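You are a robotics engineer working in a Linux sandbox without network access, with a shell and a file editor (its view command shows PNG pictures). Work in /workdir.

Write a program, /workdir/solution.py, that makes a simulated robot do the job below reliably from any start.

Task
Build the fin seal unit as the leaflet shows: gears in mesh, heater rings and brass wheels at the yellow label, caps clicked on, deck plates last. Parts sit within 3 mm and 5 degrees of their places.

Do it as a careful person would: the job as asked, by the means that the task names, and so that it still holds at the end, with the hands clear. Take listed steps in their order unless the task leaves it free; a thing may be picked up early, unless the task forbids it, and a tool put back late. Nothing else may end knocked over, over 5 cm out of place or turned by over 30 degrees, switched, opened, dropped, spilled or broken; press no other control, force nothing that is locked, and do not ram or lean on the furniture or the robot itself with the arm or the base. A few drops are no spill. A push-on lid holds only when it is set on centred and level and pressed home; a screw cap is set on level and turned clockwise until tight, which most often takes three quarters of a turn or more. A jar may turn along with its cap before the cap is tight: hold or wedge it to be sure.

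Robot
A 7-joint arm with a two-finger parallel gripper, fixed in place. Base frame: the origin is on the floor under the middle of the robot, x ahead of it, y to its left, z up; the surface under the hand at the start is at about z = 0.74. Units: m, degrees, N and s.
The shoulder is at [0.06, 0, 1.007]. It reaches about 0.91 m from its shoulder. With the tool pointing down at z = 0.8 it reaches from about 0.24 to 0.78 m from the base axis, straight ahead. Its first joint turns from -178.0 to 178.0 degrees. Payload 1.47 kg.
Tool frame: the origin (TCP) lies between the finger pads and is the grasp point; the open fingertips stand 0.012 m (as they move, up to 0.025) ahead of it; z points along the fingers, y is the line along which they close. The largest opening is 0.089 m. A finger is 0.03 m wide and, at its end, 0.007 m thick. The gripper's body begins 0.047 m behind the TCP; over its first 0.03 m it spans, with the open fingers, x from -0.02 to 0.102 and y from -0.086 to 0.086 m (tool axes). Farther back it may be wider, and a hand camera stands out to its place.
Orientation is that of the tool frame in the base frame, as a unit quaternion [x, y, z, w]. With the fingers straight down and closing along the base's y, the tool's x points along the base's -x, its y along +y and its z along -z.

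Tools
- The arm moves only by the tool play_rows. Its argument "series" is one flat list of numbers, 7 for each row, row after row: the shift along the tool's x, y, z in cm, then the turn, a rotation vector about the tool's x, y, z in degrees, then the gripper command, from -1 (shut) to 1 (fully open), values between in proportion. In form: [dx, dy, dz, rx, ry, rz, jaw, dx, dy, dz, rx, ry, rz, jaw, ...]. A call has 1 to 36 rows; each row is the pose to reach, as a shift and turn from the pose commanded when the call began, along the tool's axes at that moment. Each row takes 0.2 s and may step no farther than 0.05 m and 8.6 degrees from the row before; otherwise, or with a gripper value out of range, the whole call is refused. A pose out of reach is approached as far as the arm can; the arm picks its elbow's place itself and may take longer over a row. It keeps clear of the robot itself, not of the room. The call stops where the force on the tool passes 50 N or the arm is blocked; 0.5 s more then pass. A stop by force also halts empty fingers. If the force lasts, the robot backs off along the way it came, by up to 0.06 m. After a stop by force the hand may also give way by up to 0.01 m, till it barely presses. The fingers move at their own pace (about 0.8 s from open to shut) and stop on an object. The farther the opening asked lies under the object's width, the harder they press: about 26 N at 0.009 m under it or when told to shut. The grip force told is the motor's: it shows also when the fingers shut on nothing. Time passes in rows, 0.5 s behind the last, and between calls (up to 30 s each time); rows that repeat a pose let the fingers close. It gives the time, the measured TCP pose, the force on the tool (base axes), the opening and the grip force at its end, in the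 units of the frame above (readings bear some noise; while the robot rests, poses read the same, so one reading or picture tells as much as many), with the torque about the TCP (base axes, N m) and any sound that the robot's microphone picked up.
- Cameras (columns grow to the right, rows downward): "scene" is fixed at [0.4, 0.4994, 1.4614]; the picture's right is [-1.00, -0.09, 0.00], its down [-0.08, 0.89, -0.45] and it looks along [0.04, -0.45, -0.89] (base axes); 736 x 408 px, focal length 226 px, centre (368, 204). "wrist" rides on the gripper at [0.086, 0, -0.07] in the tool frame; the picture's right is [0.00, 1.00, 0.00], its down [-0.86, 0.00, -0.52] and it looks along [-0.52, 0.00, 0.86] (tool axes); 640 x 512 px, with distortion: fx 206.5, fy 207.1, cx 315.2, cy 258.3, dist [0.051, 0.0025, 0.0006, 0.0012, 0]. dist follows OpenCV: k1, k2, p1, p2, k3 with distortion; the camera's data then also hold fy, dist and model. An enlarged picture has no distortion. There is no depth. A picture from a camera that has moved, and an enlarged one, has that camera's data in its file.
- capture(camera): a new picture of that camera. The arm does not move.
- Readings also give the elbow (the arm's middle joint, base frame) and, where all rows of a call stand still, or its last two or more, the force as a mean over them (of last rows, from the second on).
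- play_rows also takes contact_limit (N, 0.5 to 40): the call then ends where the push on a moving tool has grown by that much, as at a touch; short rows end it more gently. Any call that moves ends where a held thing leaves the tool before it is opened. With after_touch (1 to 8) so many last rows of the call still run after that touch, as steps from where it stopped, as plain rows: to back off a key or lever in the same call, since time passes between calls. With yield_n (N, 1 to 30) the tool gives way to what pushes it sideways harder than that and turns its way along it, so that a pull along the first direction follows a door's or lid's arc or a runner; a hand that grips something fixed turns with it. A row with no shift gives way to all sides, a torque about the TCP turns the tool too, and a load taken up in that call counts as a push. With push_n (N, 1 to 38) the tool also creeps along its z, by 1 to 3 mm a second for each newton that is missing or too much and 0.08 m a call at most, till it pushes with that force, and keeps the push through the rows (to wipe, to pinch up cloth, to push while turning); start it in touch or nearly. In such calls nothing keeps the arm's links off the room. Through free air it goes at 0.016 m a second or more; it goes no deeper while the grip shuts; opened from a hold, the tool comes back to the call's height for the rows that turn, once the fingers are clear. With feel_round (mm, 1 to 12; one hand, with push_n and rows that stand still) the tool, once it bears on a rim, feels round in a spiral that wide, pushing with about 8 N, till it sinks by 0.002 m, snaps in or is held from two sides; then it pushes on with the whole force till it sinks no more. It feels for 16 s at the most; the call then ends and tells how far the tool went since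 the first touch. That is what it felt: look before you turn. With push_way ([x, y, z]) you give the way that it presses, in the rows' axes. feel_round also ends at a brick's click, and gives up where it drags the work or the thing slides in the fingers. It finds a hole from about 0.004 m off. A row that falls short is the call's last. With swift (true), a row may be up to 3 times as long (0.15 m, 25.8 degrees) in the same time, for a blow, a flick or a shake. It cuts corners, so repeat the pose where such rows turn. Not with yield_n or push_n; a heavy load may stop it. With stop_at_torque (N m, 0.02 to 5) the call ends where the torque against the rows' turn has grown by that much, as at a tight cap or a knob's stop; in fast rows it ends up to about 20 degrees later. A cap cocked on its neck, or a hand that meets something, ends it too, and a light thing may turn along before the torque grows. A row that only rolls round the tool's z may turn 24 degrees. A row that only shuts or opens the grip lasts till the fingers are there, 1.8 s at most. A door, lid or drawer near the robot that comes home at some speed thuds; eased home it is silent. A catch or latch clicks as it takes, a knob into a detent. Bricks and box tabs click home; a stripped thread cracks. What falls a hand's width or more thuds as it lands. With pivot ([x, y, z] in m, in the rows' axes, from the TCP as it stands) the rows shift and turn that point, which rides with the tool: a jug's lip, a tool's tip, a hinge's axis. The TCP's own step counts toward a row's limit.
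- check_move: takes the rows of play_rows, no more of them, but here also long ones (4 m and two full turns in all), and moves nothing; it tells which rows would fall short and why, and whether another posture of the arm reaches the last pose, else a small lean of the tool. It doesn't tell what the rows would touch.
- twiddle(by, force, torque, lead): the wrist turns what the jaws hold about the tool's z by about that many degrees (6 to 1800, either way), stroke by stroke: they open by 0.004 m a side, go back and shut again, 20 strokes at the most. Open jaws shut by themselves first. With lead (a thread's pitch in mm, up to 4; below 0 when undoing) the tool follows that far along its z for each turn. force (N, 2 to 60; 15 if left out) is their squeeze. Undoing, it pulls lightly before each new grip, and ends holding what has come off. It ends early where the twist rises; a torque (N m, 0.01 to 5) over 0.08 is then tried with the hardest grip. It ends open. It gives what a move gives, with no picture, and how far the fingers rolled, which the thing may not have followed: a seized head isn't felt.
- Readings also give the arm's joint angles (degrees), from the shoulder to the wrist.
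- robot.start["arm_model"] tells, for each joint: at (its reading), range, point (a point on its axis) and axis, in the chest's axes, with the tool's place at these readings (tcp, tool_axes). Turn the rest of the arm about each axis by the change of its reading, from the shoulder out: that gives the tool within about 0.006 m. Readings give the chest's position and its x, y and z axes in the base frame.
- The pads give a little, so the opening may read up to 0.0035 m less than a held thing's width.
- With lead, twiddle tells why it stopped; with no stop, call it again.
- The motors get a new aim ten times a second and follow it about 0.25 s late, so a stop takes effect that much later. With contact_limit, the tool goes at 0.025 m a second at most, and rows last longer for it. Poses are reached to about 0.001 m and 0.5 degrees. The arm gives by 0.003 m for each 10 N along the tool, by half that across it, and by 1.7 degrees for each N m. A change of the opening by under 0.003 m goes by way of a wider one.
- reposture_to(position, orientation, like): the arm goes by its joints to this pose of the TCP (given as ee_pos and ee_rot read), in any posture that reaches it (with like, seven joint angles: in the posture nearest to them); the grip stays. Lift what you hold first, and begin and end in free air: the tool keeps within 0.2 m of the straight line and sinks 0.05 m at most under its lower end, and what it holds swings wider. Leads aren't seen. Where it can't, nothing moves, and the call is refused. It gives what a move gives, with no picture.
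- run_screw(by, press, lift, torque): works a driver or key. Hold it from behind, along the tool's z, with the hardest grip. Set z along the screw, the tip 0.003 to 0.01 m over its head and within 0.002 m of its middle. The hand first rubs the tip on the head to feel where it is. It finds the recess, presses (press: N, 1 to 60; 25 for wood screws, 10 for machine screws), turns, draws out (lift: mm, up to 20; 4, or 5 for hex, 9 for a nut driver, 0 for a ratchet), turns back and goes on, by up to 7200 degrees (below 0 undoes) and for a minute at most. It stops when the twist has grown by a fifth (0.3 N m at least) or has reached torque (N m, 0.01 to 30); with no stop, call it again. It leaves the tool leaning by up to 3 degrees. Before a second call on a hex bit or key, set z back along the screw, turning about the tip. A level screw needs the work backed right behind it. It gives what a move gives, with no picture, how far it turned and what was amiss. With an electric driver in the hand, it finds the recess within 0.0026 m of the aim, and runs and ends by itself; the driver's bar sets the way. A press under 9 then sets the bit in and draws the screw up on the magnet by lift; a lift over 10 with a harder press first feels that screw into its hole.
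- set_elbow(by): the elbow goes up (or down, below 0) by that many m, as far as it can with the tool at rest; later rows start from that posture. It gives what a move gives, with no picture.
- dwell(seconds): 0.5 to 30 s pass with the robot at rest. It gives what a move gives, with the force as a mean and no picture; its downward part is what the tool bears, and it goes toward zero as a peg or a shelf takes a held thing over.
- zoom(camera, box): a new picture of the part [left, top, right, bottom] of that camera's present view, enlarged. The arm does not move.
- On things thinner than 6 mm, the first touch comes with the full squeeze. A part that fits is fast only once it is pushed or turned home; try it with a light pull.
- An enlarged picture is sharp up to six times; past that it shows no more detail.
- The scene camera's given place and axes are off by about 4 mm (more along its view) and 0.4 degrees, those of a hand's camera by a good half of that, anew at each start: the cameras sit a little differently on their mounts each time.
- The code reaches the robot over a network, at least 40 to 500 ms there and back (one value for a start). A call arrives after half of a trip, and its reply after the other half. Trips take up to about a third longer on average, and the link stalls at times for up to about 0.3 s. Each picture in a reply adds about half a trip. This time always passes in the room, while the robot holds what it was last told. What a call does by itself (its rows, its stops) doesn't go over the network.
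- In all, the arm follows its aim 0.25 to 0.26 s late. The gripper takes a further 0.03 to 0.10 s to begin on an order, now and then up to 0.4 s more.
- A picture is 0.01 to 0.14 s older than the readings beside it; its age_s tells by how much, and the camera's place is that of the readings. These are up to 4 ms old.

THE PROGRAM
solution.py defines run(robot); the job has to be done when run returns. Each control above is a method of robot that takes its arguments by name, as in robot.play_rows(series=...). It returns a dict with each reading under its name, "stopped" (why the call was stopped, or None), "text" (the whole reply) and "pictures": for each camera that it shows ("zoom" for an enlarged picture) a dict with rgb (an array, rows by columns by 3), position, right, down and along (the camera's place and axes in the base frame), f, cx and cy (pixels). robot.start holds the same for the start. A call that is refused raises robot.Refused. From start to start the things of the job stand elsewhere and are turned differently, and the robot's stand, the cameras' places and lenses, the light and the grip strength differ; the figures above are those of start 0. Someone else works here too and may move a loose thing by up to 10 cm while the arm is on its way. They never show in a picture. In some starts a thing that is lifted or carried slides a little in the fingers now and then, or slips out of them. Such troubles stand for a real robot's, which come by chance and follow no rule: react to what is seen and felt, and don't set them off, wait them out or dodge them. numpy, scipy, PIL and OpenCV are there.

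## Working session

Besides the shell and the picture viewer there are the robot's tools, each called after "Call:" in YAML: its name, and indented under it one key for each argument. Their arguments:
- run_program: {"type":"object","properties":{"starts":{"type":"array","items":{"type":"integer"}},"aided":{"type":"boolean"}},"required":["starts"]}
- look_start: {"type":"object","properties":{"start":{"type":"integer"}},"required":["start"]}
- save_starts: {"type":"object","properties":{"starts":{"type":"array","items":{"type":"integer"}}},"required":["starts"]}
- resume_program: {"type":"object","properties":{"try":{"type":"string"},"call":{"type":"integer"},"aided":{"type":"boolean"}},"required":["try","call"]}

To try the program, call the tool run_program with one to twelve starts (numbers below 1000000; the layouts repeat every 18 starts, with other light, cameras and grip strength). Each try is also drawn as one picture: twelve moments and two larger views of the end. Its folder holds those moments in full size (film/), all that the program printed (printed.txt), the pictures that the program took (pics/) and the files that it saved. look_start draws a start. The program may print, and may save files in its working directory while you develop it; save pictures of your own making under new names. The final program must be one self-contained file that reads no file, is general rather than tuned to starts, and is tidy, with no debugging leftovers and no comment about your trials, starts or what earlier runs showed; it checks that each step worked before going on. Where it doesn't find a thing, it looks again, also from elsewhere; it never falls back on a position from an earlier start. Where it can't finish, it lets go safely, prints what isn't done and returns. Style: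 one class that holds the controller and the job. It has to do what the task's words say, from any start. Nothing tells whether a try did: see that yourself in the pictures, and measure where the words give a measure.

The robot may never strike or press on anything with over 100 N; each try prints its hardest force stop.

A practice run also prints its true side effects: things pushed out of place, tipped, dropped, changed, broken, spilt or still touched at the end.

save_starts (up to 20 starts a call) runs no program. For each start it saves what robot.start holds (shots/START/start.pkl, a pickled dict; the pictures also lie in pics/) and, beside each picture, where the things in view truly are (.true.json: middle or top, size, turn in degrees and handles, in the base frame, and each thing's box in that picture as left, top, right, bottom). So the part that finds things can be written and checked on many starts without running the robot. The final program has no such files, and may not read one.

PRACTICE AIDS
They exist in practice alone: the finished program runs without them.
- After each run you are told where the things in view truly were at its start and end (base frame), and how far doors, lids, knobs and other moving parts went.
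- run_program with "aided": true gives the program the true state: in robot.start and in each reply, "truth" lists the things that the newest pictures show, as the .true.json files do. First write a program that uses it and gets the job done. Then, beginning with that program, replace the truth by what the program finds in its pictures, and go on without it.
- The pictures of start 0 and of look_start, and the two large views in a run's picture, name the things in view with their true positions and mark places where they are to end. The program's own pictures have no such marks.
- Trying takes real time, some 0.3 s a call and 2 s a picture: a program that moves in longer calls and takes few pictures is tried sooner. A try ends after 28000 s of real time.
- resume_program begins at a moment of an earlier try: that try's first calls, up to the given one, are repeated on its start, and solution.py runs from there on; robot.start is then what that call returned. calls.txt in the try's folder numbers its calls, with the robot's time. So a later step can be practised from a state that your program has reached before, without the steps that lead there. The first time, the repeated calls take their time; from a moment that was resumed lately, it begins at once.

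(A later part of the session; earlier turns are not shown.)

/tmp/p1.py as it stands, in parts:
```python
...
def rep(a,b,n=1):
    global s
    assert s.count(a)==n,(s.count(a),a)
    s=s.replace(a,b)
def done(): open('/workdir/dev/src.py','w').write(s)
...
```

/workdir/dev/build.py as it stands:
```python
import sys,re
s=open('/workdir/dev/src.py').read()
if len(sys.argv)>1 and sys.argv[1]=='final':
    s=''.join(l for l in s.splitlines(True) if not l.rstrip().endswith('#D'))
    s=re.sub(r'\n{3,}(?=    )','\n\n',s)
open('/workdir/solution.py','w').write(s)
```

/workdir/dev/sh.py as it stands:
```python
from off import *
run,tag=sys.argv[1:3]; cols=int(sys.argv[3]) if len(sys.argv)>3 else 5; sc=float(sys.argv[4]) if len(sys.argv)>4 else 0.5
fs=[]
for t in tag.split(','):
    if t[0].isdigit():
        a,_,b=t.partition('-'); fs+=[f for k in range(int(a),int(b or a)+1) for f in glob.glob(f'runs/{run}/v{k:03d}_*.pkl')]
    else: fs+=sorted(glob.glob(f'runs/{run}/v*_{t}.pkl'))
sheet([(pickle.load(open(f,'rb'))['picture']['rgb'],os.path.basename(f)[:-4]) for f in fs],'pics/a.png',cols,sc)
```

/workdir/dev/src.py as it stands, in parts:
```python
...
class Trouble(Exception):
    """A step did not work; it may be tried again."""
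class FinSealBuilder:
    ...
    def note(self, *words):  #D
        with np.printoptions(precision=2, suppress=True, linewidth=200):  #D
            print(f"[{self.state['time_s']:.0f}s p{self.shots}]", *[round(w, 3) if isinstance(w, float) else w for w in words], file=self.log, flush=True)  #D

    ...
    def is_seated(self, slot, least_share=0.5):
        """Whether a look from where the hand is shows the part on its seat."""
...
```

```bash
cd /workdir && sed -n 1580,1892p dev/src.py
```

```text
        self.rise_clear()
        part.update(frame=Frame(part["frame"].pos + 0.8 * shift, part["frame"].rot), stray=True)
        return part

    def rescue(self, part):
        """Takes a stray from where it fell and lays it on the table, as upright as one grip allows."""
        name, self.focus = part["name"], self.middle(part)
        found = self.hunt(name, self.focus, KINDS[name].radius + 0.04)
        if not found:
            raise Trouble(f"the {name} is not where it was seen")
        part = min(found, key=lambda new: np.linalg.norm(self.middle(new) - self.focus))
        self.focus = self.middle(part)
        if not self.is_awkward(part):
            return part
        pinch = self.choose_pinch(part)
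        if pinch is None:
            return self.nudge(part)
        tool, width = pinch
        shift = self.way_out(part, tool, width)
        self.reach_in(part, tool, width + FINGER_GAP)
        self.close_on(part, tool, width)
        aside = Frame(self.aim.pos + shift, self.aim.rot)
        if not self.play([aside, self.lifted(aside, max(self.table + 0.13 - aside.pos[2], 0.02))], contact_limit=15):
            self.play([tool], contact_limit=8)
            self.held = None
            raise Trouble(f"the {name} is caught")
        return self.put_down()

    # ---------------------------------------------------------------- putting down

    def free_spot(self, attitude):
        """The tool's pose for laying the part in the hand on a bare place, well within reach."""
        name, hold, _, width = self.held
        room = cv2.distanceTransform(self.bare, cv2.DIST_L2, 3) * MAP_STEP
        obstacles, steep = self.obstacles(), self.lean(attitude) < 172
        tree, here = cKDTree(obstacles[:, :2]), self.polar(self.aim.pos)[1]
        turns = (0, 50, -50, 90, -90, 130, -130) if steep else (np.clip(self.wrist_turn(self.aim), -160, 160),)
        spots = []
        for radius, bearing, turn in itertools.product(np.arange(0.42, 0.7, 0.02), here + np.arange(-90, 91, 3), turns):
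            rot = self.spin(bearing + turn) * attitude
            points = self.shell(name, Frame(np.zeros(3), rot * hold.rot), 0.012)
            offset = self.around(radius, bearing, self.table) - np.r_[points.mean(0)[:2], points[:, 2].min()]
            tool, rim = Frame(offset - rot.apply(hold.pos), rot), (points + offset)[:, :2]
            gap = min(self.on_map(room, rim).min(), 0.05)
            gap = min(gap, tree.query(rim)[0].min()) if gap > 0.008 else 0
            if gap > 0.008:
                spots.append((gap - 0.02 * np.linalg.norm(tool.pos[:2] - self.aim.pos[:2])
                              - 3e-5 * abs(turn - self.wrist_turn(self.aim)), tool))
        for _, tool in sorted(spots, key=lambda spot: -spot[0]):
            if self.is_easy(tool) and self.is_easy(self.lifted(tool, 0.04)) and min(
                    self.wrist_room(tool, obstacles), *self.clearances(tool, width + 0.012, obstacles)) > 0.01:
                return tool
        raise Trouble("there is no free place on the table")

    def put_down(self):
        """Lays the part in the hand on a free place, as upright as can be; gives it as a loose part."""
        name, hold, _, width = self.held
        attitude, miss, gap = self.laying(name, hold, width)
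        for _ in range(3):
            tool = self.lifted(self.free_spot(attitude), gap)
            self.travel(self.raised(tool))
            self.play([self.lifted(tool, 0.06), self.lifted(tool, 0 if gap else -6 * MM)], contact_limit=4)
            frame = self.chain(self.measured(), hold)
            self.note("put down", frame.pos * 1000, "lean", self.lean(frame.rot), "gap", gap * 1000, "left", (self.measured().pos - tool.pos) * 1000, self.state["joint angles"])  #D
            if self.measured().pos[2] < tool.pos[2] + 0.012 + 0.02 * (name == "deck plate"):
                break
            col, row = ((frame.pos[:2] - self.map_corner) / MAP_STEP).astype(int)
            self.bare[row - 10:row + 11, col - 10:col + 11] = 0
        self.let_go(self.backed(self.aim, 0.02))
        part = {"name": name, "frame": frame, "score": 1.0, "stray": miss > 10}
        if not part["stray"]:
            part["frame"] = self.flat(self.middle(part), self.yaw(frame.rot))
        self.look(self.span(name, frame, 0.03))  #D
        self.loose.append(part)
        return part

    def let_go(self, by_way_of=None):
        """Opens the fingers just clear of whatever is between them and goes up."""
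        self.held = None
        self.set_fingers(min(max(self.state["width"] + FINGER_GAP, self.opening), FULL_OPENING))
        if by_way_of:
            self.play([by_way_of])
        self.rise_clear()

    # ---------------------------------------------------------------- fitting

    def tool_for(self, goal):
        """The tool's pose that brings the part in the hand to the goal."""
        return self.leaned(self.chain(goal, self.invert(self.held.frame)), goal.pos)

    def choose_pose(self, slot):
        """Of the turns at which the part fits its place, the one that leaves the hand most room."""
        kind, seat = KINDS[slot.name], self.seat(slot)
        turns = [0] if slot.name == "deck plate" else np.arange(0, 360, 360 / (kind.teeth or 45))
        tools = [self.tool_for(Frame(seat.pos, self.spin(turn) * seat.rot)) for turn in turns]
        obstacles = self.obstacles(slot)
        tool = max(tools, key=lambda tool: self.rate(tool, kind.grip + 0.008, obstacles))
        self.note("place rating", 1000 * self.rate(tool, kind.grip + 0.008, obstacles), self.wrist_turn(tool), self.polar(tool.pos)[0], 1000 * np.minimum(self.clearances(tool, kind.grip + 0.008, obstacles), 0.02), "lean", np.degrees(np.arccos(-tool.rot.apply(UP)[2] - 1e-9)))  #D
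        return tool

    def base_in_place(self):
        """Whether a look past the held part shows the base where it was."""
        view = self.look(self.span("base", self.base, 0.01), 230)
        frame, share = self.fit([view], "base", self.base, (3 * MM, 3 * MM, 0, 0, 0, 2), (2 * MM, MM, MM))
        self.note("base", share, self.local(self.base, frame.pos) * 1000, self.yaw(frame.rot) - self.yaw(self.base.rot))  #D
        return share > 0.35 and np.linalg.norm(frame.pos - self.base.pos) < 1.2 * MM

    def measure_hold(self):
        """Measures how the part sits in the fingers now: it may have turned, slid or tipped on the way."""
        (name, _, hold, _), tool = self.held, self.measured()
        kind, frame = KINDS[name], self.chain(tool, hold)
        view = self.look(self.span(name, frame, 0.01))
        phases = np.arange(-4, 5) * 40 / kind.teeth if kind.teeth else [0]
        slides = self.grid(9 * MM, 0.5 * MM)[:, [0, 2, 1]]
        ranges, turn = (MM, 0.7 * MM, 0.5 * MM), 3.0 if kind.teeth else 0.0

        def spun(frame):
            return [Frame(frame.pos, frame.rot * self.spin(phase)) for phase in phases]

        level = self.best_match(view, name, spun(frame), tool.rot.apply(slides[np.abs(slides[:, 2]) < 1e-6]))
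        level, share = self.fit([view], name, level, (2 * MM, 0.5 * MM, 0.05 * MM, 0, 0, turn), ranges, tool.rot)
        tips = [self.turned(level, tool.pos, tool.rot.apply([0, tip, 0])) for tip in np.arange(-20, 21, 2.5)]
        free = self.best_match(view, name, tips, tool.rot.apply(slides))
        free = self.best_match(view, name, spun(free), tool.rot.apply(self.grid(MM, 0.5 * MM)[:, [0, 2, 1]]))
        free, free_share = self.fit([view], name, free, (2 * MM, 0.5 * MM, 2 * MM, 0, 2, turn), ranges, tool.rot)
        for f, sh in ((level, share), (free, free_share)):  #D
            self.note("hold", sh, (self.local(tool, f.pos) - hold.pos) * 1000, (tool.rot.inv() * f.rot * hold.rot.inv()).as_rotvec(degrees=True), "w", self.state["width"])  #D
        now = self.chain(self.invert(tool), free if free_share > share + 0.15 else level)
        now.pos[1] = hold.pos[1]
        self.held = self.held._replace(frame=now)
        middle = self.place(now, [0, 0, kind.height])
        if max(share, free_share) < 0.4 or abs(middle[0]) > 8 * MM or now.rot.apply(UP)[2] > -np.cos(np.radians(6)):
            raise Trouble(f"the {name} sits badly in the fingers")

    def lower(self, tool):
        """Lowers the part toward its seat until it bears; gives the height that is left."""
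        self.rise(tool.pos[2] - self.measured().pos[2] - 2.5 * MM, contact_limit=6)
        left = self.measured().pos[2] - tool.pos[2]
        self.note("  down", self.local(tool, self.measured().pos) * 1000, self.state["wrist_force"], self.state["moment"])  #D
        return left

    def wiggle(self, slot, on_top):
        """Presses lightly and works the part about, till the bore or the teeth find their way."""
        teeth, start = KINDS[slot.name].teeth, self.aim
        pivot = self.place(start, self.held.frame.pos)
        swing = 180 / teeth if teeth and not on_top else 0.8
        reach = 2 * MM if on_top else 0.6 * MM
        poses = []
        for angle in np.linspace(0, 4 * np.pi, 19):
            pose = self.turned(start, pivot, swing * np.sin(angle / 2) * UP)
            poses.append(Frame(pose.pos + reach * np.array([np.cos(angle), np.sin(angle), 0]) - 1.5 * MM * UP, pose.rot))
        self.play(poses + [start])

    def press(self, reach):
        """Presses down, at most twice, until a click is heard."""
        for depth in (reach, 4 * MM):
            if not self.clicked:
                self.rise(-depth, contact_limit=24)
                self.note("  press", self.local(self.base, self.measured().pos) * 1000, self.state["wrist_force"], self.clicked)  #D

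    def press_from_above(self, slot):
        """Presses a cap that has not clicked in the grip with the shut fingertips."""
        top = self.seat(slot).pos + (KINDS["cap"].height + self.fingertip(0.0)) * UP
        obstacles = self.obstacles(slot)
        tool = max((self.leaned(Frame(top, self.downward(heading)), top) for heading in range(0, 360, 10)),
                   key=lambda tool: self.rate(tool, 0.0, obstacles))
        self.opening = 0.0
        self.travel(self.raised(tool))
        self.settle(self.lifted(tool, 0.01))
        self.press(0.018)
        self.rise_clear()

    def try_cap(self, slot):
        """Tries a cap with a light pull. One that is not fast comes off, to be set on anew."""
        seat, grip, obstacles = self.seat(slot), KINDS["cap"].grip, self.obstacles(slot)
        tool = max((self.leaned(self.grasp("cap", seat, heading), seat.pos) for heading in range(0, 360, 10)),
                   key=lambda tool: self.rate(tool, grip + FINGER_GAP, obstacles))
        self.reach_in({"name": "cap", "frame": seat}, tool, grip + FINGER_GAP)
        self.close_on({"name": "cap", "frame": seat}, tool, grip)
        start, load = self.aim, self.state["wrist_force"][2]
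        for height in np.arange(1.5, 8, 1.5) * MM:
            self.play([self.lifted(start, height)])
            self.note("  pull", self.local(self.base, self.measured().pos) * 1000, self.state["wrist_force"])  #D
            if self.state["wrist_force"][2] < load - 3:
                self.play([start])
                self.let_go()
                return
        raise Trouble("the cap did not click on")

    def insert(self, slot, tool):
        """Brings the part down its shaft or onto its pins; tells whether it got to its seat."""
        entry = {"idler": STUB_TOP, "deck plate": PIN_TOP}.get(slot.name, SHAFT_TOP) - slot.z
        home = {"cap": 4 * MM, "deck plate": 2.2 * MM}.get(slot.name, 3.5 * MM)
        self.play([self.lifted(tool, entry + 0.012)], contact_limit=6)
        self.measure_hold()
        tool = self.nearest_pose(slot, tool)
        self.settle(self.lifted(tool, entry + 4 * MM), lever=0.15 if slot.name == "deck plate" else 0.06)
        self.note("over", self.local(self.measured(), self.lifted(tool, entry + 4 * MM).pos) * 1000, self.state["joint angles"])  #D
        self.clicked = False
        left = self.lower(tool)
        for _ in range(2):
            if left > home:
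                self.wiggle(slot, left > entry - 2 * MM)
                left = self.lower(tool)
        return left <= home

    def install(self, slot):
        """Carries the part in the hand to the unit and leaves it on its seat."""
        self.focus = self.seat(slot).pos
        self.travel(self.raised(self.choose_pose(slot)))
        if not self.base_in_place():
            self.locate_base()
            self.travel(self.raised(self.choose_pose(slot)))
        tool = self.choose_pose(slot)
        if not any(self.insert(slot, tool) for _ in range(3)):
            raise Trouble(f"the {slot.name} does not go home")
        if slot.name == "cap":
            self.press(8 * MM)
        self.let_go()
        if not self.is_seated(slot):
            raise Trouble(f"the {slot.name} is not seen on its seat")

    def is_seated(self, slot, least_share=0.5):
        """Whether a look from where the hand is shows the part on its seat."""
        kind, seat = KINDS[slot.name], self.seat(slot)
        view = self.look(self.span(slot.name, seat, 0.02))
        turns = np.arange(9) * 40 / kind.teeth if kind.teeth else [0]
        frame = self.best_match(view, slot.name, [Frame(seat.pos, self.spin(turn) * seat.rot) for turn in turns],
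                                self.grid(MM, 0.5 * MM))
        freedom = (0.5 * MM, 0.5 * MM, MM, 0, 0, 3.0 if kind.teeth else 0.0)
        frame, share = self.fit([view], slot.name, frame, freedom, (MM, 0.7 * MM, 0.5 * MM))
        self.note("seated", share, (frame.pos - seat.pos) * 1000)  #D
        return share > least_share and np.linalg.norm(frame.pos - seat.pos) < 3.5 * MM

    def has_landed(self, slot):
        """Whether a part that was lost has come to lie just where it belongs, as seen from two sides."""
        seat = self.seat(slot)
        for turn in np.array([110, 20]) * np.copysign(1, self.wrist_turn(self.aim)):
            self.travel(self.raised(Frame(seat.pos, self.downward(self.polar(seat.pos)[1] + turn))))
            if not self.is_seated(slot, 0.65):
                return False
        return True

    def nearest_pose(self, slot, tool):
        """The pose next to the given one that brings the part, as it is now held, to its seat."""
        seat, kind = self.seat(slot), KINDS[slot.name]
        turn = self.yaw(tool.rot * self.held.frame.rot) - self.yaw(seat.rot)
        turn -= self.wrap(turn, 360 / kind.teeth if kind.teeth else 360 if slot.name == "deck plate" else 1)
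        return self.tool_for(Frame(seat.pos, self.spin(turn) * seat.rot))

    # ---------------------------------------------------------------- the job

    def recover(self, name):
        """Frees the hand after a step that did not work, and sees how things lie now."""
        self.failures.append((self.focus, self.aim))
        focus = self.focus
        if self.held:
            self.put_down()
        self.let_go()
        self.hunt(name, focus)

    def fit_next(self, attempt):
        """Fetches and fits the next part in the leaflet's order."""
        slot = SLOTS[len(self.done)]
        self.note("==", slot, attempt)  #D
        if attempt:
            self.recover(slot.name)
        else:
            self.clicked = False
        if not (attempt and (self.clicked or self.has_landed(slot))):
            self.fetch(slot.name)
            self.install(slot)
        for step in (self.press_from_above, self.try_cap):
            if slot.name == "cap" and not self.clicked:
                step(slot)
        self.done.append(slot)
        needed = {later.name for later in SLOTS[len(self.done):]}
        self.loose = [part for part in self.loose if part["name"] in needed
                      and np.linalg.norm(part["frame"].pos - self.seat(slot).pos) > 0.01]

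    def withdraw(self, attempt):
        """Lays down whatever is held and takes the hand up and away from the unit."""
        if attempt:
            self.mend_posture()
        if self.held:
            self.put_down()
        self.let_go()
        bearing = self.polar(self.aim.pos)[1]
        self.travel(Frame(self.around(0.4, bearing, self.table + 0.28), self.downward(bearing + 90)))

    def persist(self, step, attempts=ATTEMPTS):
        """Tries a step again while it does not work; tells whether it worked in the end."""
        for attempt in range(attempts):
            try:
                step(attempt)
                return True
            except (Trouble, self.robot.Refused) as trouble:
                print(f"Attempt {attempt + 1}: {trouble}.")
                self.note("TROUBLE", trouble)  #D
        return False

    def build(self):
        if self.persist(lambda _: self.locate_base(), len(SWEEPS)):
            while len(self.done) < len(SLOTS) and self.persist(self.fit_next):
                pass
        if not self.persist(self.withdraw, 3):
            print("The hand could not withdraw.")
        missing = [slot.name for slot in SLOTS[len(self.done):]]
        print("Not fitted: " + ", ".join(missing) if missing else "The fin seal unit is built.")


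def run(robot):
    FinSealBuilder(robot).build()
```

```bash
cd /workdir && ls; cat dev/tr.sh; cat dev/lg.sh; cat /tmp/h.py; ls runs 2>/dev/null | tail -30
```

```text
dev
pics
runs
shots
solution.py
start0
#!/bin/bash
# usage: tr.sh runglob before after
for r in runs/$1; do echo "#### $r"; grep -vE "^(time_s|ee_|wrist_|moment|width|grasp_f|joint|elbow|chest|stopped in|heard)|time_s|place rating|grasp way" $r/log.txt | sed -e 's/stopped in row/row/; s/the force on the tool changed.*tool got/touch/; s/; the commanded pose is now the measured one//' | grep -B${2:-3} -A${3:-3} TROUBLE | cut -c1-${4:-170}; done
#!/bin/bash
# usage: lg.sh run t0 t1 [width]
grep -vE "^(time_s|ee_|wrist_|moment|width|grasp_f|joint|elbow|chest|stopped in|heard)|time_s|place rating|grasp way|finger room" runs/$1/log.txt | awk -v a=$2 -v b=$3 '{t=substr($1,2)+0; if (t>=a && t<=b) print}' | sed -e 's/stopped in row/row/; s/the force on the tool changed.*tool got/touch/; s/; the commanded pose is now the measured one//' | awk '!($3=="lying" && $(NF-7)+0<0.25 && $(NF-7)!~/\[/ && 0)' | cut -c1-${4:-150}
s=open('/workdir/dev/src.py').read()
def rep(a,b,n=1):
    global s
    assert s.count(a)==n,(s.count(a),a)
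    s=s.replace(a,b)
def done(): open('/workdir/dev/src.py','w').write(s)
021_start66
021_start67
021_start68
021_start69
021_start70
021_start71
021_start72
021_start73
021_start74
021_start75
021_start76
021_start77
022_start1018
022_start1019
022_start1023
022_start1025
022_start1026
022_start1027
023_start78
023_start79
023_start80
023_start81
023_start82
023_start83
023_start84
023_start85
023_start86
023_start87
023_start88
023_start89
```

```bash
cd /workdir && for r in runs/023_*; do echo "$r: $(grep -c TROUBLE $r/log.txt) $(tail -1 $r/log.txt | cut -c1-20)"; grep TROUBLE $r/log.txt | cut -c1-100; done; du -sh runs; df -h /workdir | tail -1
```

```text
runs/023_start78: 0 [806s p116] seated 0
runs/023_start79: 3 [932s p143] seated 0
[501s p77] TROUBLE the brass wheel sits badly in the fingers
[667s p103] TROUBLE the cap is not seen on its seat
[825s p127] TROUBLE the deck plate sits badly in the fingers
runs/023_start80: 4 [1404s p201] seated 
[138s p23] TROUBLE the steel gear slipped out of the fingers
[367s p52] TROUBLE the steel gear is not between the fingers
[690s p102] TROUBLE the spacer slipped out of the fingers
[1167s p174] TROUBLE the cap is not seen on its seat
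runs/023_start81: 1 [828s p135] seated 0
[210s p33] TROUBLE the idler is not where it was seen
runs/023_start82: 1 [781s p120] seated 0
[323s p49] TROUBLE the spacer is not between the fingers
runs/023_start83: 2 [976s p148] seated 0
[190s p30] TROUBLE the steel gear slipped out of the fingers
[319s p47] TROUBLE the steel gear slipped out of the fingers
runs/023_start84: 1 [859s p133] seated 0
[419s p62] TROUBLE the brass wheel is not between the fingers
runs/023_start85: 3 [968s p154] seated 0
[429s p69] TROUBLE the brass wheel slipped out of the fingers
[728s p115] TROUBLE the cap slipped out of the fingers
[761s p124] TROUBLE the fingers cannot get at the cap
runs/023_start86: 3 [897s p135] seated 0
[144s p20] TROUBLE the steel gear slipped out of the fingers
[466s p70] TROUBLE the brass wheel slipped out of the fingers
[539s p82] TROUBLE the brass wheel slipped out of the fingers
runs/023_start87: 1 [815s p126] seated 0
[668s p101] TROUBLE the cap is not between the fingers
runs/023_start88: 1 [840s p124] seated 0
[400s p57] TROUBLE the spacer does not lie as it was seen
runs/023_start89: 2 [857s p132] seated 0
[204s p29] TROUBLE the steel gear slipped out of the fingers
[470s p69] TROUBLE the brass wheel slipped out of the fingers
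17G	runs
/dev/vda        252G   18G   64G  22% /
```

```bash
cd /workdir && dev/lg.sh 023_start79 480 540 190; echo ......; dev/lg.sh 023_start79 805 932 190 | grep -v "^\S* \S* lying" | head -50
```

```text
[481s p75] base 0.602 [0.8 0.3 0. ] 0.009
[483s p76] hold 0.968 [-0.19 -0.12 -0.06] [-0. -0. -0.] w 0.049
[483s p76] hold 0.959 [ 0.23 -0.18 -0.51] [-0.   -0.11  0.  ] w 0.049
[487s p76] over [ 0.13 -0.16  0.36] [43.8, 29.3, 12.7, 99.2, -8.0, 52.3, 35.7]
[488s p76]    stopped: row 1: touch heard None F [-0.6, -0.6, -2.6] [396.4 473.7 836.5] [43.9, 29.9, 12.6, 99.3, -8.2, 51.7, 35.9]
[488s p76]   down [ -0.16  -0.52 -20.76] [-0.6, -0.6, -2.6] [0.01, -0.04, 0.04]
[494s p76]    stopped: row 1: touch heard None F [0.2, 0.0, -2.2] [398.3 474.1 837. ] [43.8, 30.1, 12.6, 98.9, -8.3, 51.9, 35.5]
[494s p76]   down [  1.74  -0.1  -21.26] [0.2, 0.0, -2.2] [-0.01, -0.03, 0.02]
[500s p76]    stopped: row 1: touch heard None F [1.6, 0.5, -2.4] [397.5 473.9 836.1] [43.8, 30.0, 12.6, 99.2, -8.3, 51.5, 35.9]
[500s p76]   down [  0.92  -0.25 -20.36] [1.6, 0.5, -2.4] [0.01, 0.01, 0.0]
[501s p77] hold 0.468 [ 1.16 -0.19 -0.01] [-0. -0. -0.] w 0.049
[501s p77] hold 0.974 [-1.34 -0.3  -1.11] [  0.   -14.98  -0.  ] w 0.049
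[501s p77] TROUBLE the brass wheel sits badly in the fingers
[501s p77] == Slot(name='brass wheel', xy=(0.045, 0.025), z=0.05, turn=0) 1
[513s p77]    stopped: row 5: touch heard None F [0.4, 0.0, 0.3] [123.8 675.6 765.4] [77.7, 51.5, 12.7, 77.0, -23.9, 48.2, 65.9]
[513s p77] put down [126.25 677.3  739.62] lean 4.999 gap 0.0 left [ 1.68  1.07 -1.25] [77.7, 51.5, 12.7, 77.0, -23.9, 48.2, 65.9]
[536s p83] seated 0.371 [-0.71  1.11  0.32]
[539s p84] sight [('brass', 1.0, 126, 678)]
......
[810s p126] over [ 0.09  0.52 -0.9 ] [61.6, 23.2, -11.7, 105.0, 2.8, 52.7, 93.9]
[812s p126]    stopped: row 1: touch heard None F [0.5, -0.2, -1.2] [413.7 427.  858.1] [61.5, 23.4, -11.6, 105.3, 2.8, 52.0, 93.8]
[812s p126]   down [ 0.96 -1.22 -7.36] [0.5, -0.2, -1.2] [-0.06, -0.03, 0.02]
[818s p126]    stopped: row 1: touch heard None F [2.4, 0.4, 0.0] [413.6 426.9 855.6] [61.2, 23.3, -11.2, 106.0, 2.9, 51.0, 93.7]
[818s p126]   down [ 0.86 -1.07 -4.86] [2.4, 0.4, 0.0] [0.06, 0.0, 0.09]
[823s p126]    stopped: row 1: touch heard None F [1.4, 0.3, -1.2] [413.4 426.5 855.4] [61.0, 23.4, -11.0, 105.7, 2.7, 51.4, 93.6]
[823s p126]   down [ 0.99 -0.65 -4.66] [1.4, 0.3, -1.2] [0.09, 0.07, 0.32]
[825s p127] hold 0.309 [-8.96  0.31 -0.01] [-0. -0. -0.] w 0.012
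[825s p127] hold 0.561 [-0.4   0.26 -1.94] [-0.   -6.29 -0.  ] w 0.012
[825s p127] TROUBLE the deck plate sits badly in the fingers
[825s p127] == Slot(name='deck plate', xy=(0.0, 0.028059999999999998), z=0.08, turn=0) 1
[836s p127]    stopped: row 5: touch heard None F [0.7, -1.4, -0.5] [ 32.5 666.2 772. ] [90.8, 52.6, 4.5, 71.1, -9.8, 57.2, 101.7]
[836s p127] put down [ 35.21 685.07 740.73] lean 1.61 gap 0.0 left [ 1.81 -0.13 -0.77] [90.8, 52.6, 4.5, 71.1, -9.8, 57.2, 101.7]
[858s p133] seated 0.151 [-0.4  -1.09 -0.1 ]
[862s p134] sight [('deck ', 0.85, 36, 686)]
[868s p135] measured deck plate 0.901 [ 35.21 686.18 738.78] -184.468 moved [-0.31  0.14  0.  ]
[873s p135] gripped 0.012 28.1 [-1.2, 0.5, -0.2] [-0.02, -0.06, -0.04] [-1.71  0.34  1.61]
[878s p136] base 0.36 [ 0.15 -0.04  0.  ] -0.035
[879s p137] hold 0.42 [-0.87  0.06 -0.  ] [ 0. -0. -0.] w 0.012
[879s p137] hold 0.537 [-1.    0.13  0.59] [0.   1.98 0.  ] w 0.012
[882s p137] over [ 0.24 -0.02  0.94] [39.4, 22.5, 12.5, 105.3, -6.0, 52.9, -80.8]
[884s p137]    stopped: row 1: touch heard None F [1.2, -0.4, -2.5] [412.3 427.2 857.5] [39.0, 23.0, 12.7, 106.2, -5.9, 51.0, -81.3]
[884s p137]   down [-0.88  0.37 -3.74] [1.2, -0.4, -2.5] [-0.02, -0.02, 0.11]
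[889s p137]   down [-0.38  0.02  0.16] [0.7, -0.2, 4.6] [-0.2, -0.19, 0.23]
[892s p138] seated 0.803 [ 0.55 -0.66  0.73]
[892s p138] == Slot(name='deck plate', xy=(0.0, -0.028059999999999998), z=0.08, turn=180) 0
[894s p139] sight [('deck ', 0.89, 269, 257)]
[901s p140] measured deck plate 0.902 [268.87 256.99 738.78] -44.833 moved [-0.18  0.46  0.  ]
[907s p140] gripped 0.012 28.0 [-0.1, -0.4, -0.7] [0.06, 0.05, 0.05] [ 1.12 -0.2   0.1 ]
[910s p141] base 0.903 [-0.   -0.15  0.  ] -0.01
[912s p142] hold 0.346 [2.34 0.28 0.  ] [-0.  0.  0.] w 0.012
[912s p142] hold 0.671 [ 1.33  0.39 -1.29] [-0.   -3.01  0.  ] w 0.012
[917s p142] over [ 0.39  0.07 -0.16] [38.7, 41.0, 13.5, 77.2, -6.1, 62.4, -83.8]
[918s p142]    stopped: row 1: touch heard None F [0.1, -1.0, 0.3] [483.  490.2 858.6] [38.9, 41.5, 13.4, 76.8, -6.4, 62.4, -83.5]
[918s p142]   down [-0.4   1.06 -7.75] [0.1, -1.0, 0.3] [0.01, 0.05, -0.01]
[924s p142]    stopped: row 1: touch heard None F [0.2, 0.6, -1.4] [482.5 489.3 859. ] [38.5, 41.2, 13.7, 77.2, -6.4, 62.2, -83.7]
[924s p142]   down [-0.66  0.06 -8.16] [0.2, 0.6, -1.4] [-0.03, -0.05, -0.02]
[930s p142]   down [ 1.25  0.08 -1.25] [-0.2, 4.9, 1.8] [-0.05, 0.02, 0.22]
[932s p143] seated 0.893 [0.3  0.08 0.24]
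```

```bash
cd /workdir && dev/lg.sh 023_start80 120 440 170 | grep -v "posture None" | head -90
```

```text
[120s p21] seated 0.82 [-0.53 -0.23  0.39]
[120s p21] == Slot(name='steel gear', xy=(0.045, 0.025), z=0.017, turn=9) 0
[124s p22] sight [('steel', 0.93, 573, 144), ('steel', 0.99, 653, 161)]
[129s p23] measured steel gear 0.952 [573.12 145.56 738.42] 5.765 moved [0.12 1.3  0.  ]
[134s p23] gripped 0.022 28.0 [0.7, -0.7, -0.2] [0.04, 0.02, 0.02] [ 0.04 -1.73  1.23]
[138s p23] TROUBLE the steel gear slipped out of the fingers
[138s p23] == Slot(name='steel gear', xy=(0.045, 0.025), z=0.017, turn=9) 1
[151s p27] lying steel gear 0.79172015 0.654 0.521 [635.04 -30.64 766.3 ] lean 178.206 True
[158s p28] seated 0.175 [-1.08 -1.3  -0.15]
[169s p32] lying steel gear 0.83760583 0.645 0.554 [635.28 -29.62 766.62] lean 179.209 True
[169s p32] pinch 3145 -149.675 room 0.989 width 0.054 turn -132.495 x,y up [-10.     0.76] miss, gap [149.18   0.  ]
[169s p32] way out [0. 0. 2.] 0.01 (np.int64(0), np.float64(0.0033565068075259398)) straight 0.01 (np.int64(0), np.float64(0.0033565068075259398))
[207s p32] at stray [0.8  0.92 1.56] [-2.5, 28.9, -3.3, 110.6, 16.2, 35.3, 118.2]
[209s p33] gripped 0.054 27.9 [-0.9, 0.2, 0.1] [-0.01, 0.01, 0.02] [0.61 0.71 1.7 ]
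[224s p33]    stopped: row 5: touch heard None F [0.1, 0.0, -0.6] [453.4 240.3 781.5] [53.4, 40.1, 2.9, 108.3, -56.5, 82.7, 152.6]
[224s p33] put down [459.19 230.19 767.17] lean 104.81 gap 0.0 left [0.46 0.32 0.73] [53.4, 40.1, 2.9, 108.3, -56.5, 82.7, 152.6]
[240s p38] lying steel gear 0.8570008 0.741 0.521 [477.21 197.29 749.54] lean 179.599 True
[240s p38] pinch 1795 -54.5 room 3.5 width 0.054 turn -71.072 x,y up [-30.  -0.] miss, gap [90.  0.]
[240s p38] way out [0. 0. 2.] 0.01 (np.int64(0), np.float64(0.015371633502644942)) straight 0.01 (np.int64(0), np.float64(0.015371633502644942))
[262s p38] at stray [-1.3  -0.89  0.33] [20.3, 27.5, -6.5, 115.6, 34.4, 58.6, 36.2]
[264s p39] gripped 0.054 27.9 [-0.5, 0.5, 0.0] [-0.01, 0.02, 0.0] [-1.08 -0.89  0.43]
[279s p39]    stopped: row 5: touch heard None F [0.5, 0.2, 0.9] [558.1 402.5 768.2] [66.2, 69.9, -18.6, 57.1, -38.3, 81.2, 124.2]
[279s p39] put down [566.1  391.93 766.44] lean 90.148 gap 0.0 left [0.79 0.54 1.43] [66.2, 69.9, -18.6, 57.1, -38.3, 81.2, 124.2]
[295s p44] lying steel gear 0.6400587 0.209 0.41 [570.41 383.29 766.67] lean 90.127 True
[295s p44] pinch 1097 23.5 room 3.5 width 0.054 turn -88.704 x,y up [-10.   0.] miss, gap [15.  0.]
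[295s p44] way out [0. 0. 2.] 0.01 (np.int64(0), np.float64(0.046938673761345716)) straight 0.01 (np.int64(0), np.float64(0.046938673761345716))
[316s p44] at stray [-0.3  -0.34  0.75] [33.1, 45.9, 0.5, 81.4, 11.8, 54.4, 78.8]
[318s p45] gripped 0.053 27.9 [-0.8, -0.1, 1.0] [-0.02, 0.01, 0.03] [-0.07 -0.02  0.61]
[333s p45]    stopped: row 5: touch heard None F [0.1, -0.3, 0.4] [568.2 392.6 763.1] [67.9, 75.6, -24.3, 52.2, -36.3, 83.5, 123.5]
[333s p45] put down [574.43 384.18 745.53] lean 14.653 gap 0.0 left [0.26 1.53 0.05] [67.9, 75.6, -24.3, 52.2, -36.3, 83.5, 123.5]
[349s p50] lying steel gear 0.8603627 0.79 0.516 [573.22 383.88 749.43] lean 0.14 False
[358s p51] sight [('steel', 0.85, 476, 333), ('steel', 0.92, 575, 382), ('space', 0.98, 583, 288)]
[362s p52] measured steel gear 0.969 [573.99 383.03 738.42] 10.474 moved [-0.76  1.16  0.  ]
[367s p52] gripped 0.0 22.9 [-0.2, -0.3, 0.2] [-0.01, 0.01, -0.02] [-0.61 -0.97 -0.68]
[367s p52] TROUBLE the steel gear is not between the fingers
[367s p52] == Slot(name='steel gear', xy=(0.045, 0.025), z=0.017, turn=9) 2
[381s p56] lying steel gear 0.84209573 0.856 0.437 [473.12 334.29 748.41] lean 1.852 False
[381s p56] lying steel gear 0.83017915 0.83 0.349 [655.35 409.26 748.76] lean 1.228 False
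[396s p57] seated 0.102 [-0.73 -0.94  0.  ]
[404s p58] sight [('steel', 0.97, 653, 160), ('idler', 0.7, 725, 170), ('cap', 1.0, 702, 247)]
[409s p59] measured steel gear 0.947 [653.58 160.61 738.42] 2.215 moved [0.57 1.06 0.  ]
[414s p59] gripped 0.021 27.6 [0.9, 0.5, 0.0] [-0.02, 0.03, 0.02] [ 0.09 -0.62 -0.68]
[418s p60] base 0.52 [1.04 0.32 0.  ] -0.167
[420s p61] hold 0.965 [-0.2   0.11 -0.  ] [-0.   -0.    0.88] w 0.021
[420s p61] hold 0.957 [-0.21  0.11 -0.07] [-0.   -0.23  0.89] w 0.021
[423s p61] over [-0.27  0.14 -0.19] [-24.2, 37.0, 22.1, 87.6, -16.0, 58.1, -130.0]
[426s p61]    stopped: row 3: touch heard None F [0.4, -1.2, -0.7] [673.6 -79.1 798.3] [-23.5, 41.5, 20.8, 89.1, -17.9, 52.4, -128.9]
[426s p61]   down [-0.65 -0.17 -8.1 ] [0.4, -1.2, -0.7] [-0.04, -0.01, 0.01]
[431s p61]   down [-0.8  -0.31 -0.3 ] [2.4, -2.5, 0.5] [-0.01, -0.03, -0.02]
[434s p62] seated 0.802 [ 0.53 -1.05  0.37]
[434s p62] == Slot(name='steel gear', xy=(-0.045, -0.025), z=0.017, turn=0) 0
[438s p63] sight [('steel', 0.98, 472, 335), ('space', 0.75, 581, 291)]
```

```bash
cd /workdir && ls runs/023_start79 | grep -v "^v[0-9]" | head; grep -E "calibrated|\] base " runs/023_start79/log.txt | cut -c1-150; echo; grep -E "seated" runs/023_start79/log.txt | cut -c1-100 | head -30
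```

```text
calls.txt
film
film.png
log.txt
pics
printed.txt
solution.py
[13s p6] base 0.725 [448.1 459.9 740. ] [0.54 0.  ]
[52s p11] calibrated 0.765 [446.07 459.62 738.78] -224.542 [ 0.02  0.56 -0.69] [-1.22 -0.97 -0.16]
[91s p14] base 0.391 [0.19 0.39 0.  ] 0.467
[120s p19] base 0.7 [0.16 0.97 0.  ] 0.006
[176s p25] base 0.875 [ 0.49 -0.32  0.  ] -0.002
[206s p30] base 0.793 [-0.43 -0.54  0.  ] -0.033
[237s p35] base 0.535 [0.13 0.14 0.  ] -0.029
[280s p40] base 0.794 [-0.05  0.64  0.  ] -0.054
[312s p45] base 0.581 [-0.06 -0.36  0.  ] 0.081
[342s p50] base 0.881 [ 0.14 -0.17  0.  ] -0.026
[372s p55] base 0.859 [-1.54 -0.3   0.  ] -0.155
[389s p60] calibrated 0.743 [446.03 459.48 738.78] -224.675 [ 0.02  0.56 -0.69] [-1.22 -0.97 -0.16]
[424s p65] base 0.823 [1.13 0.61 0.  ] 0.12
[445s p70] calibrated 0.638 [446.   459.33 738.78] -224.618 [ 0.02  0.56 -0.69] [-1.22 -0.97 -0.16]
[481s p75] base 0.602 [0.8 0.3 0. ] 0.009
[554s p86] base 0.831 [-0.43  0.45  0.  ] 0.081
[582s p91] base 0.601 [ 0.3  -0.24  0.  ] -0.05
[614s p96] base 0.672 [-0.26 -0.16  0.  ] -0.511
[644s p101] base 0.781 [-0.98  0.46  0.  ] -0.159
[711s p110] base 0.603 [-0.61 -0.2   0.  ] -0.431
[737s p115] base 0.816 [ 0.42 -0.48  0.  ] 0.009
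[766s p120] base 0.489 [-0.12  0.62  0.  ] 0.191
[802s p125] base 0.652 [-0.22 -0.45  0.  ] 0.145
[878s p136] base 0.36 [ 0.15 -0.04  0.  ] -0.035
[910s p141] base 0.903 [-0.   -0.15  0.  ] -0.01

[102s p16] seated 0.806 [-0.22  0.67  0.35]
[150s p22] seated 0.745 [-0.98 -0.7   0.05]
[186s p27] seated 0.799 [0.5  0.49 0.3 ]
[218s p32] seated 0.795 [1.03 0.57 0.46]
[260s p37] seated 0.906 [ 0.31 -0.17  1.33]
[291s p42] seated 0.853 [-0.88 -0.18  1.08]
[323s p47] seated 0.845 [-0.26 -0.64  1.03]
[353s p52] seated 0.862 [0.17 0.67 0.82]
[404s p62] seated 0.821 [0.91 0.97 0.87]
[461s p72] seated 0.831 [-0.39  0.36  0.27]
[536s p83] seated 0.371 [-0.71  1.11  0.32]
[563s p88] seated 0.871 [ 0.52 -0.02  0.93]
[591s p93] seated 0.914 [0.42 1.52 1.51]
[625s p98] seated 0.859 [1.19 0.57 1.26]
[667s p103] seated 0.466 [-1.    0.6  -0.42]
[719s p112] seated 0.86 [0.77 0.06 0.45]
[749s p117] seated 0.948 [-0.73  0.61 -0.16]
[781s p122] seated 0.724 [1.13 1.21 0.52]
[858s p133] seated 0.151 [-0.4  -1.09 -0.1 ]
[892s p138] seated 0.803 [ 0.55 -0.66  0.73]
[932s p143] seated 0.893 [0.3  0.08 0.24]
```

```bash
cd /workdir && python3 dev/sh.py 023_start79 75-77 3 1 && echo ok
```

```text
ok
```

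View /workdir/pics/a.png

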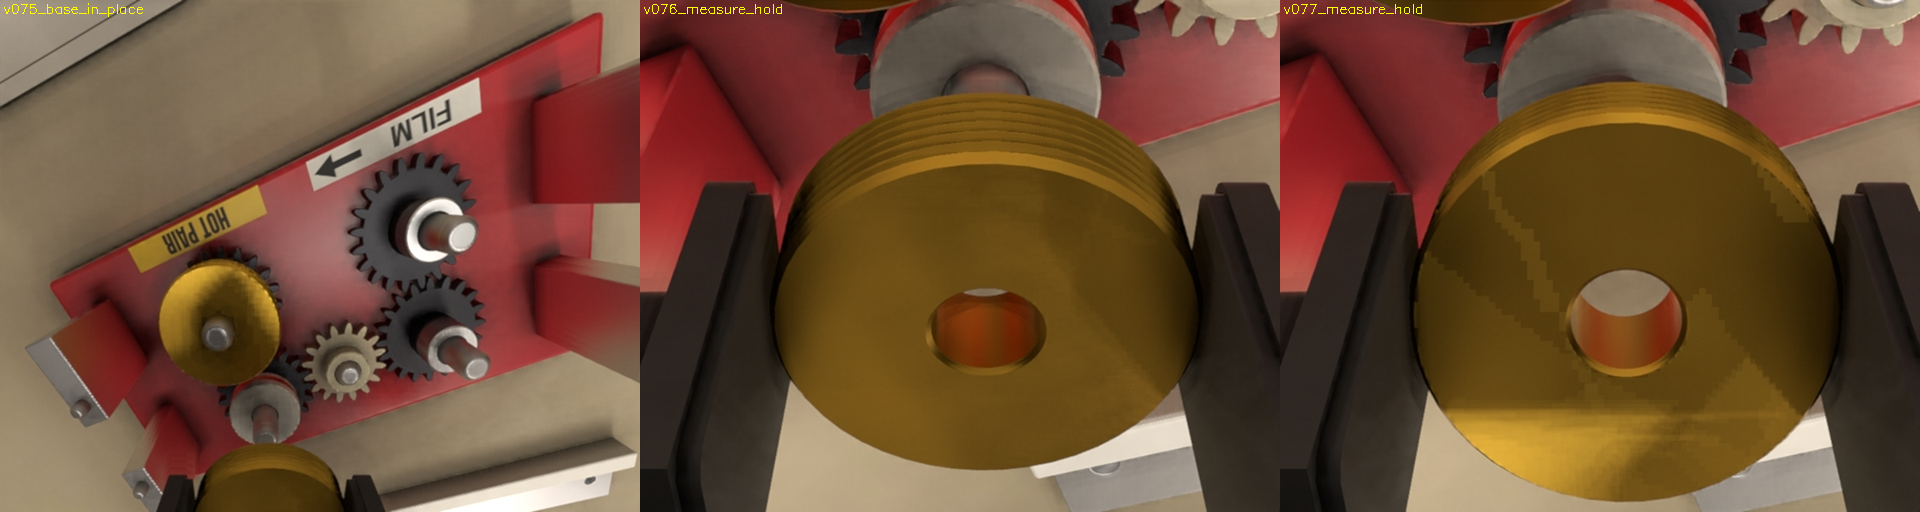

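```bash
cd /workdir && cp dev/src.py dev/src_v6.py && cat /tmp/h.py - > /tmp/p1.py <<'EOF'
rep('''        if not self.is_seated(slot):
            raise Trouble(f"the {slot.name} is not seen on its seat")''','''        if not (self.clicked or self.is_seated(slot)):
            raise Trouble(f"the {slot.name} is not seen on its seat")''')
rep('''            except (Trouble, self.robot.Refused) as trouble:
                print(f"Attempt {attempt + 1}: {trouble}.")
''','''            except (Trouble, self.robot.Refused, ValueError, cv2.error) as trouble:
                print(f"Attempt {attempt + 1}: {trouble}.")
                if not isinstance(trouble, Trouble):  #D
                    import traceback  #D
                    self.note("EXCEPTION", traceback.format_exc())  #D
''')
done()
EOF
python3 /tmp/p1.py && python3 dev/build.py && python3 -c "import ast;ast.parse(open('solution.py').read())" && rm -rf runs/00* runs/01[0-5]_*/v*.pkl; du -sh runs
```

```text
14G	runs
```

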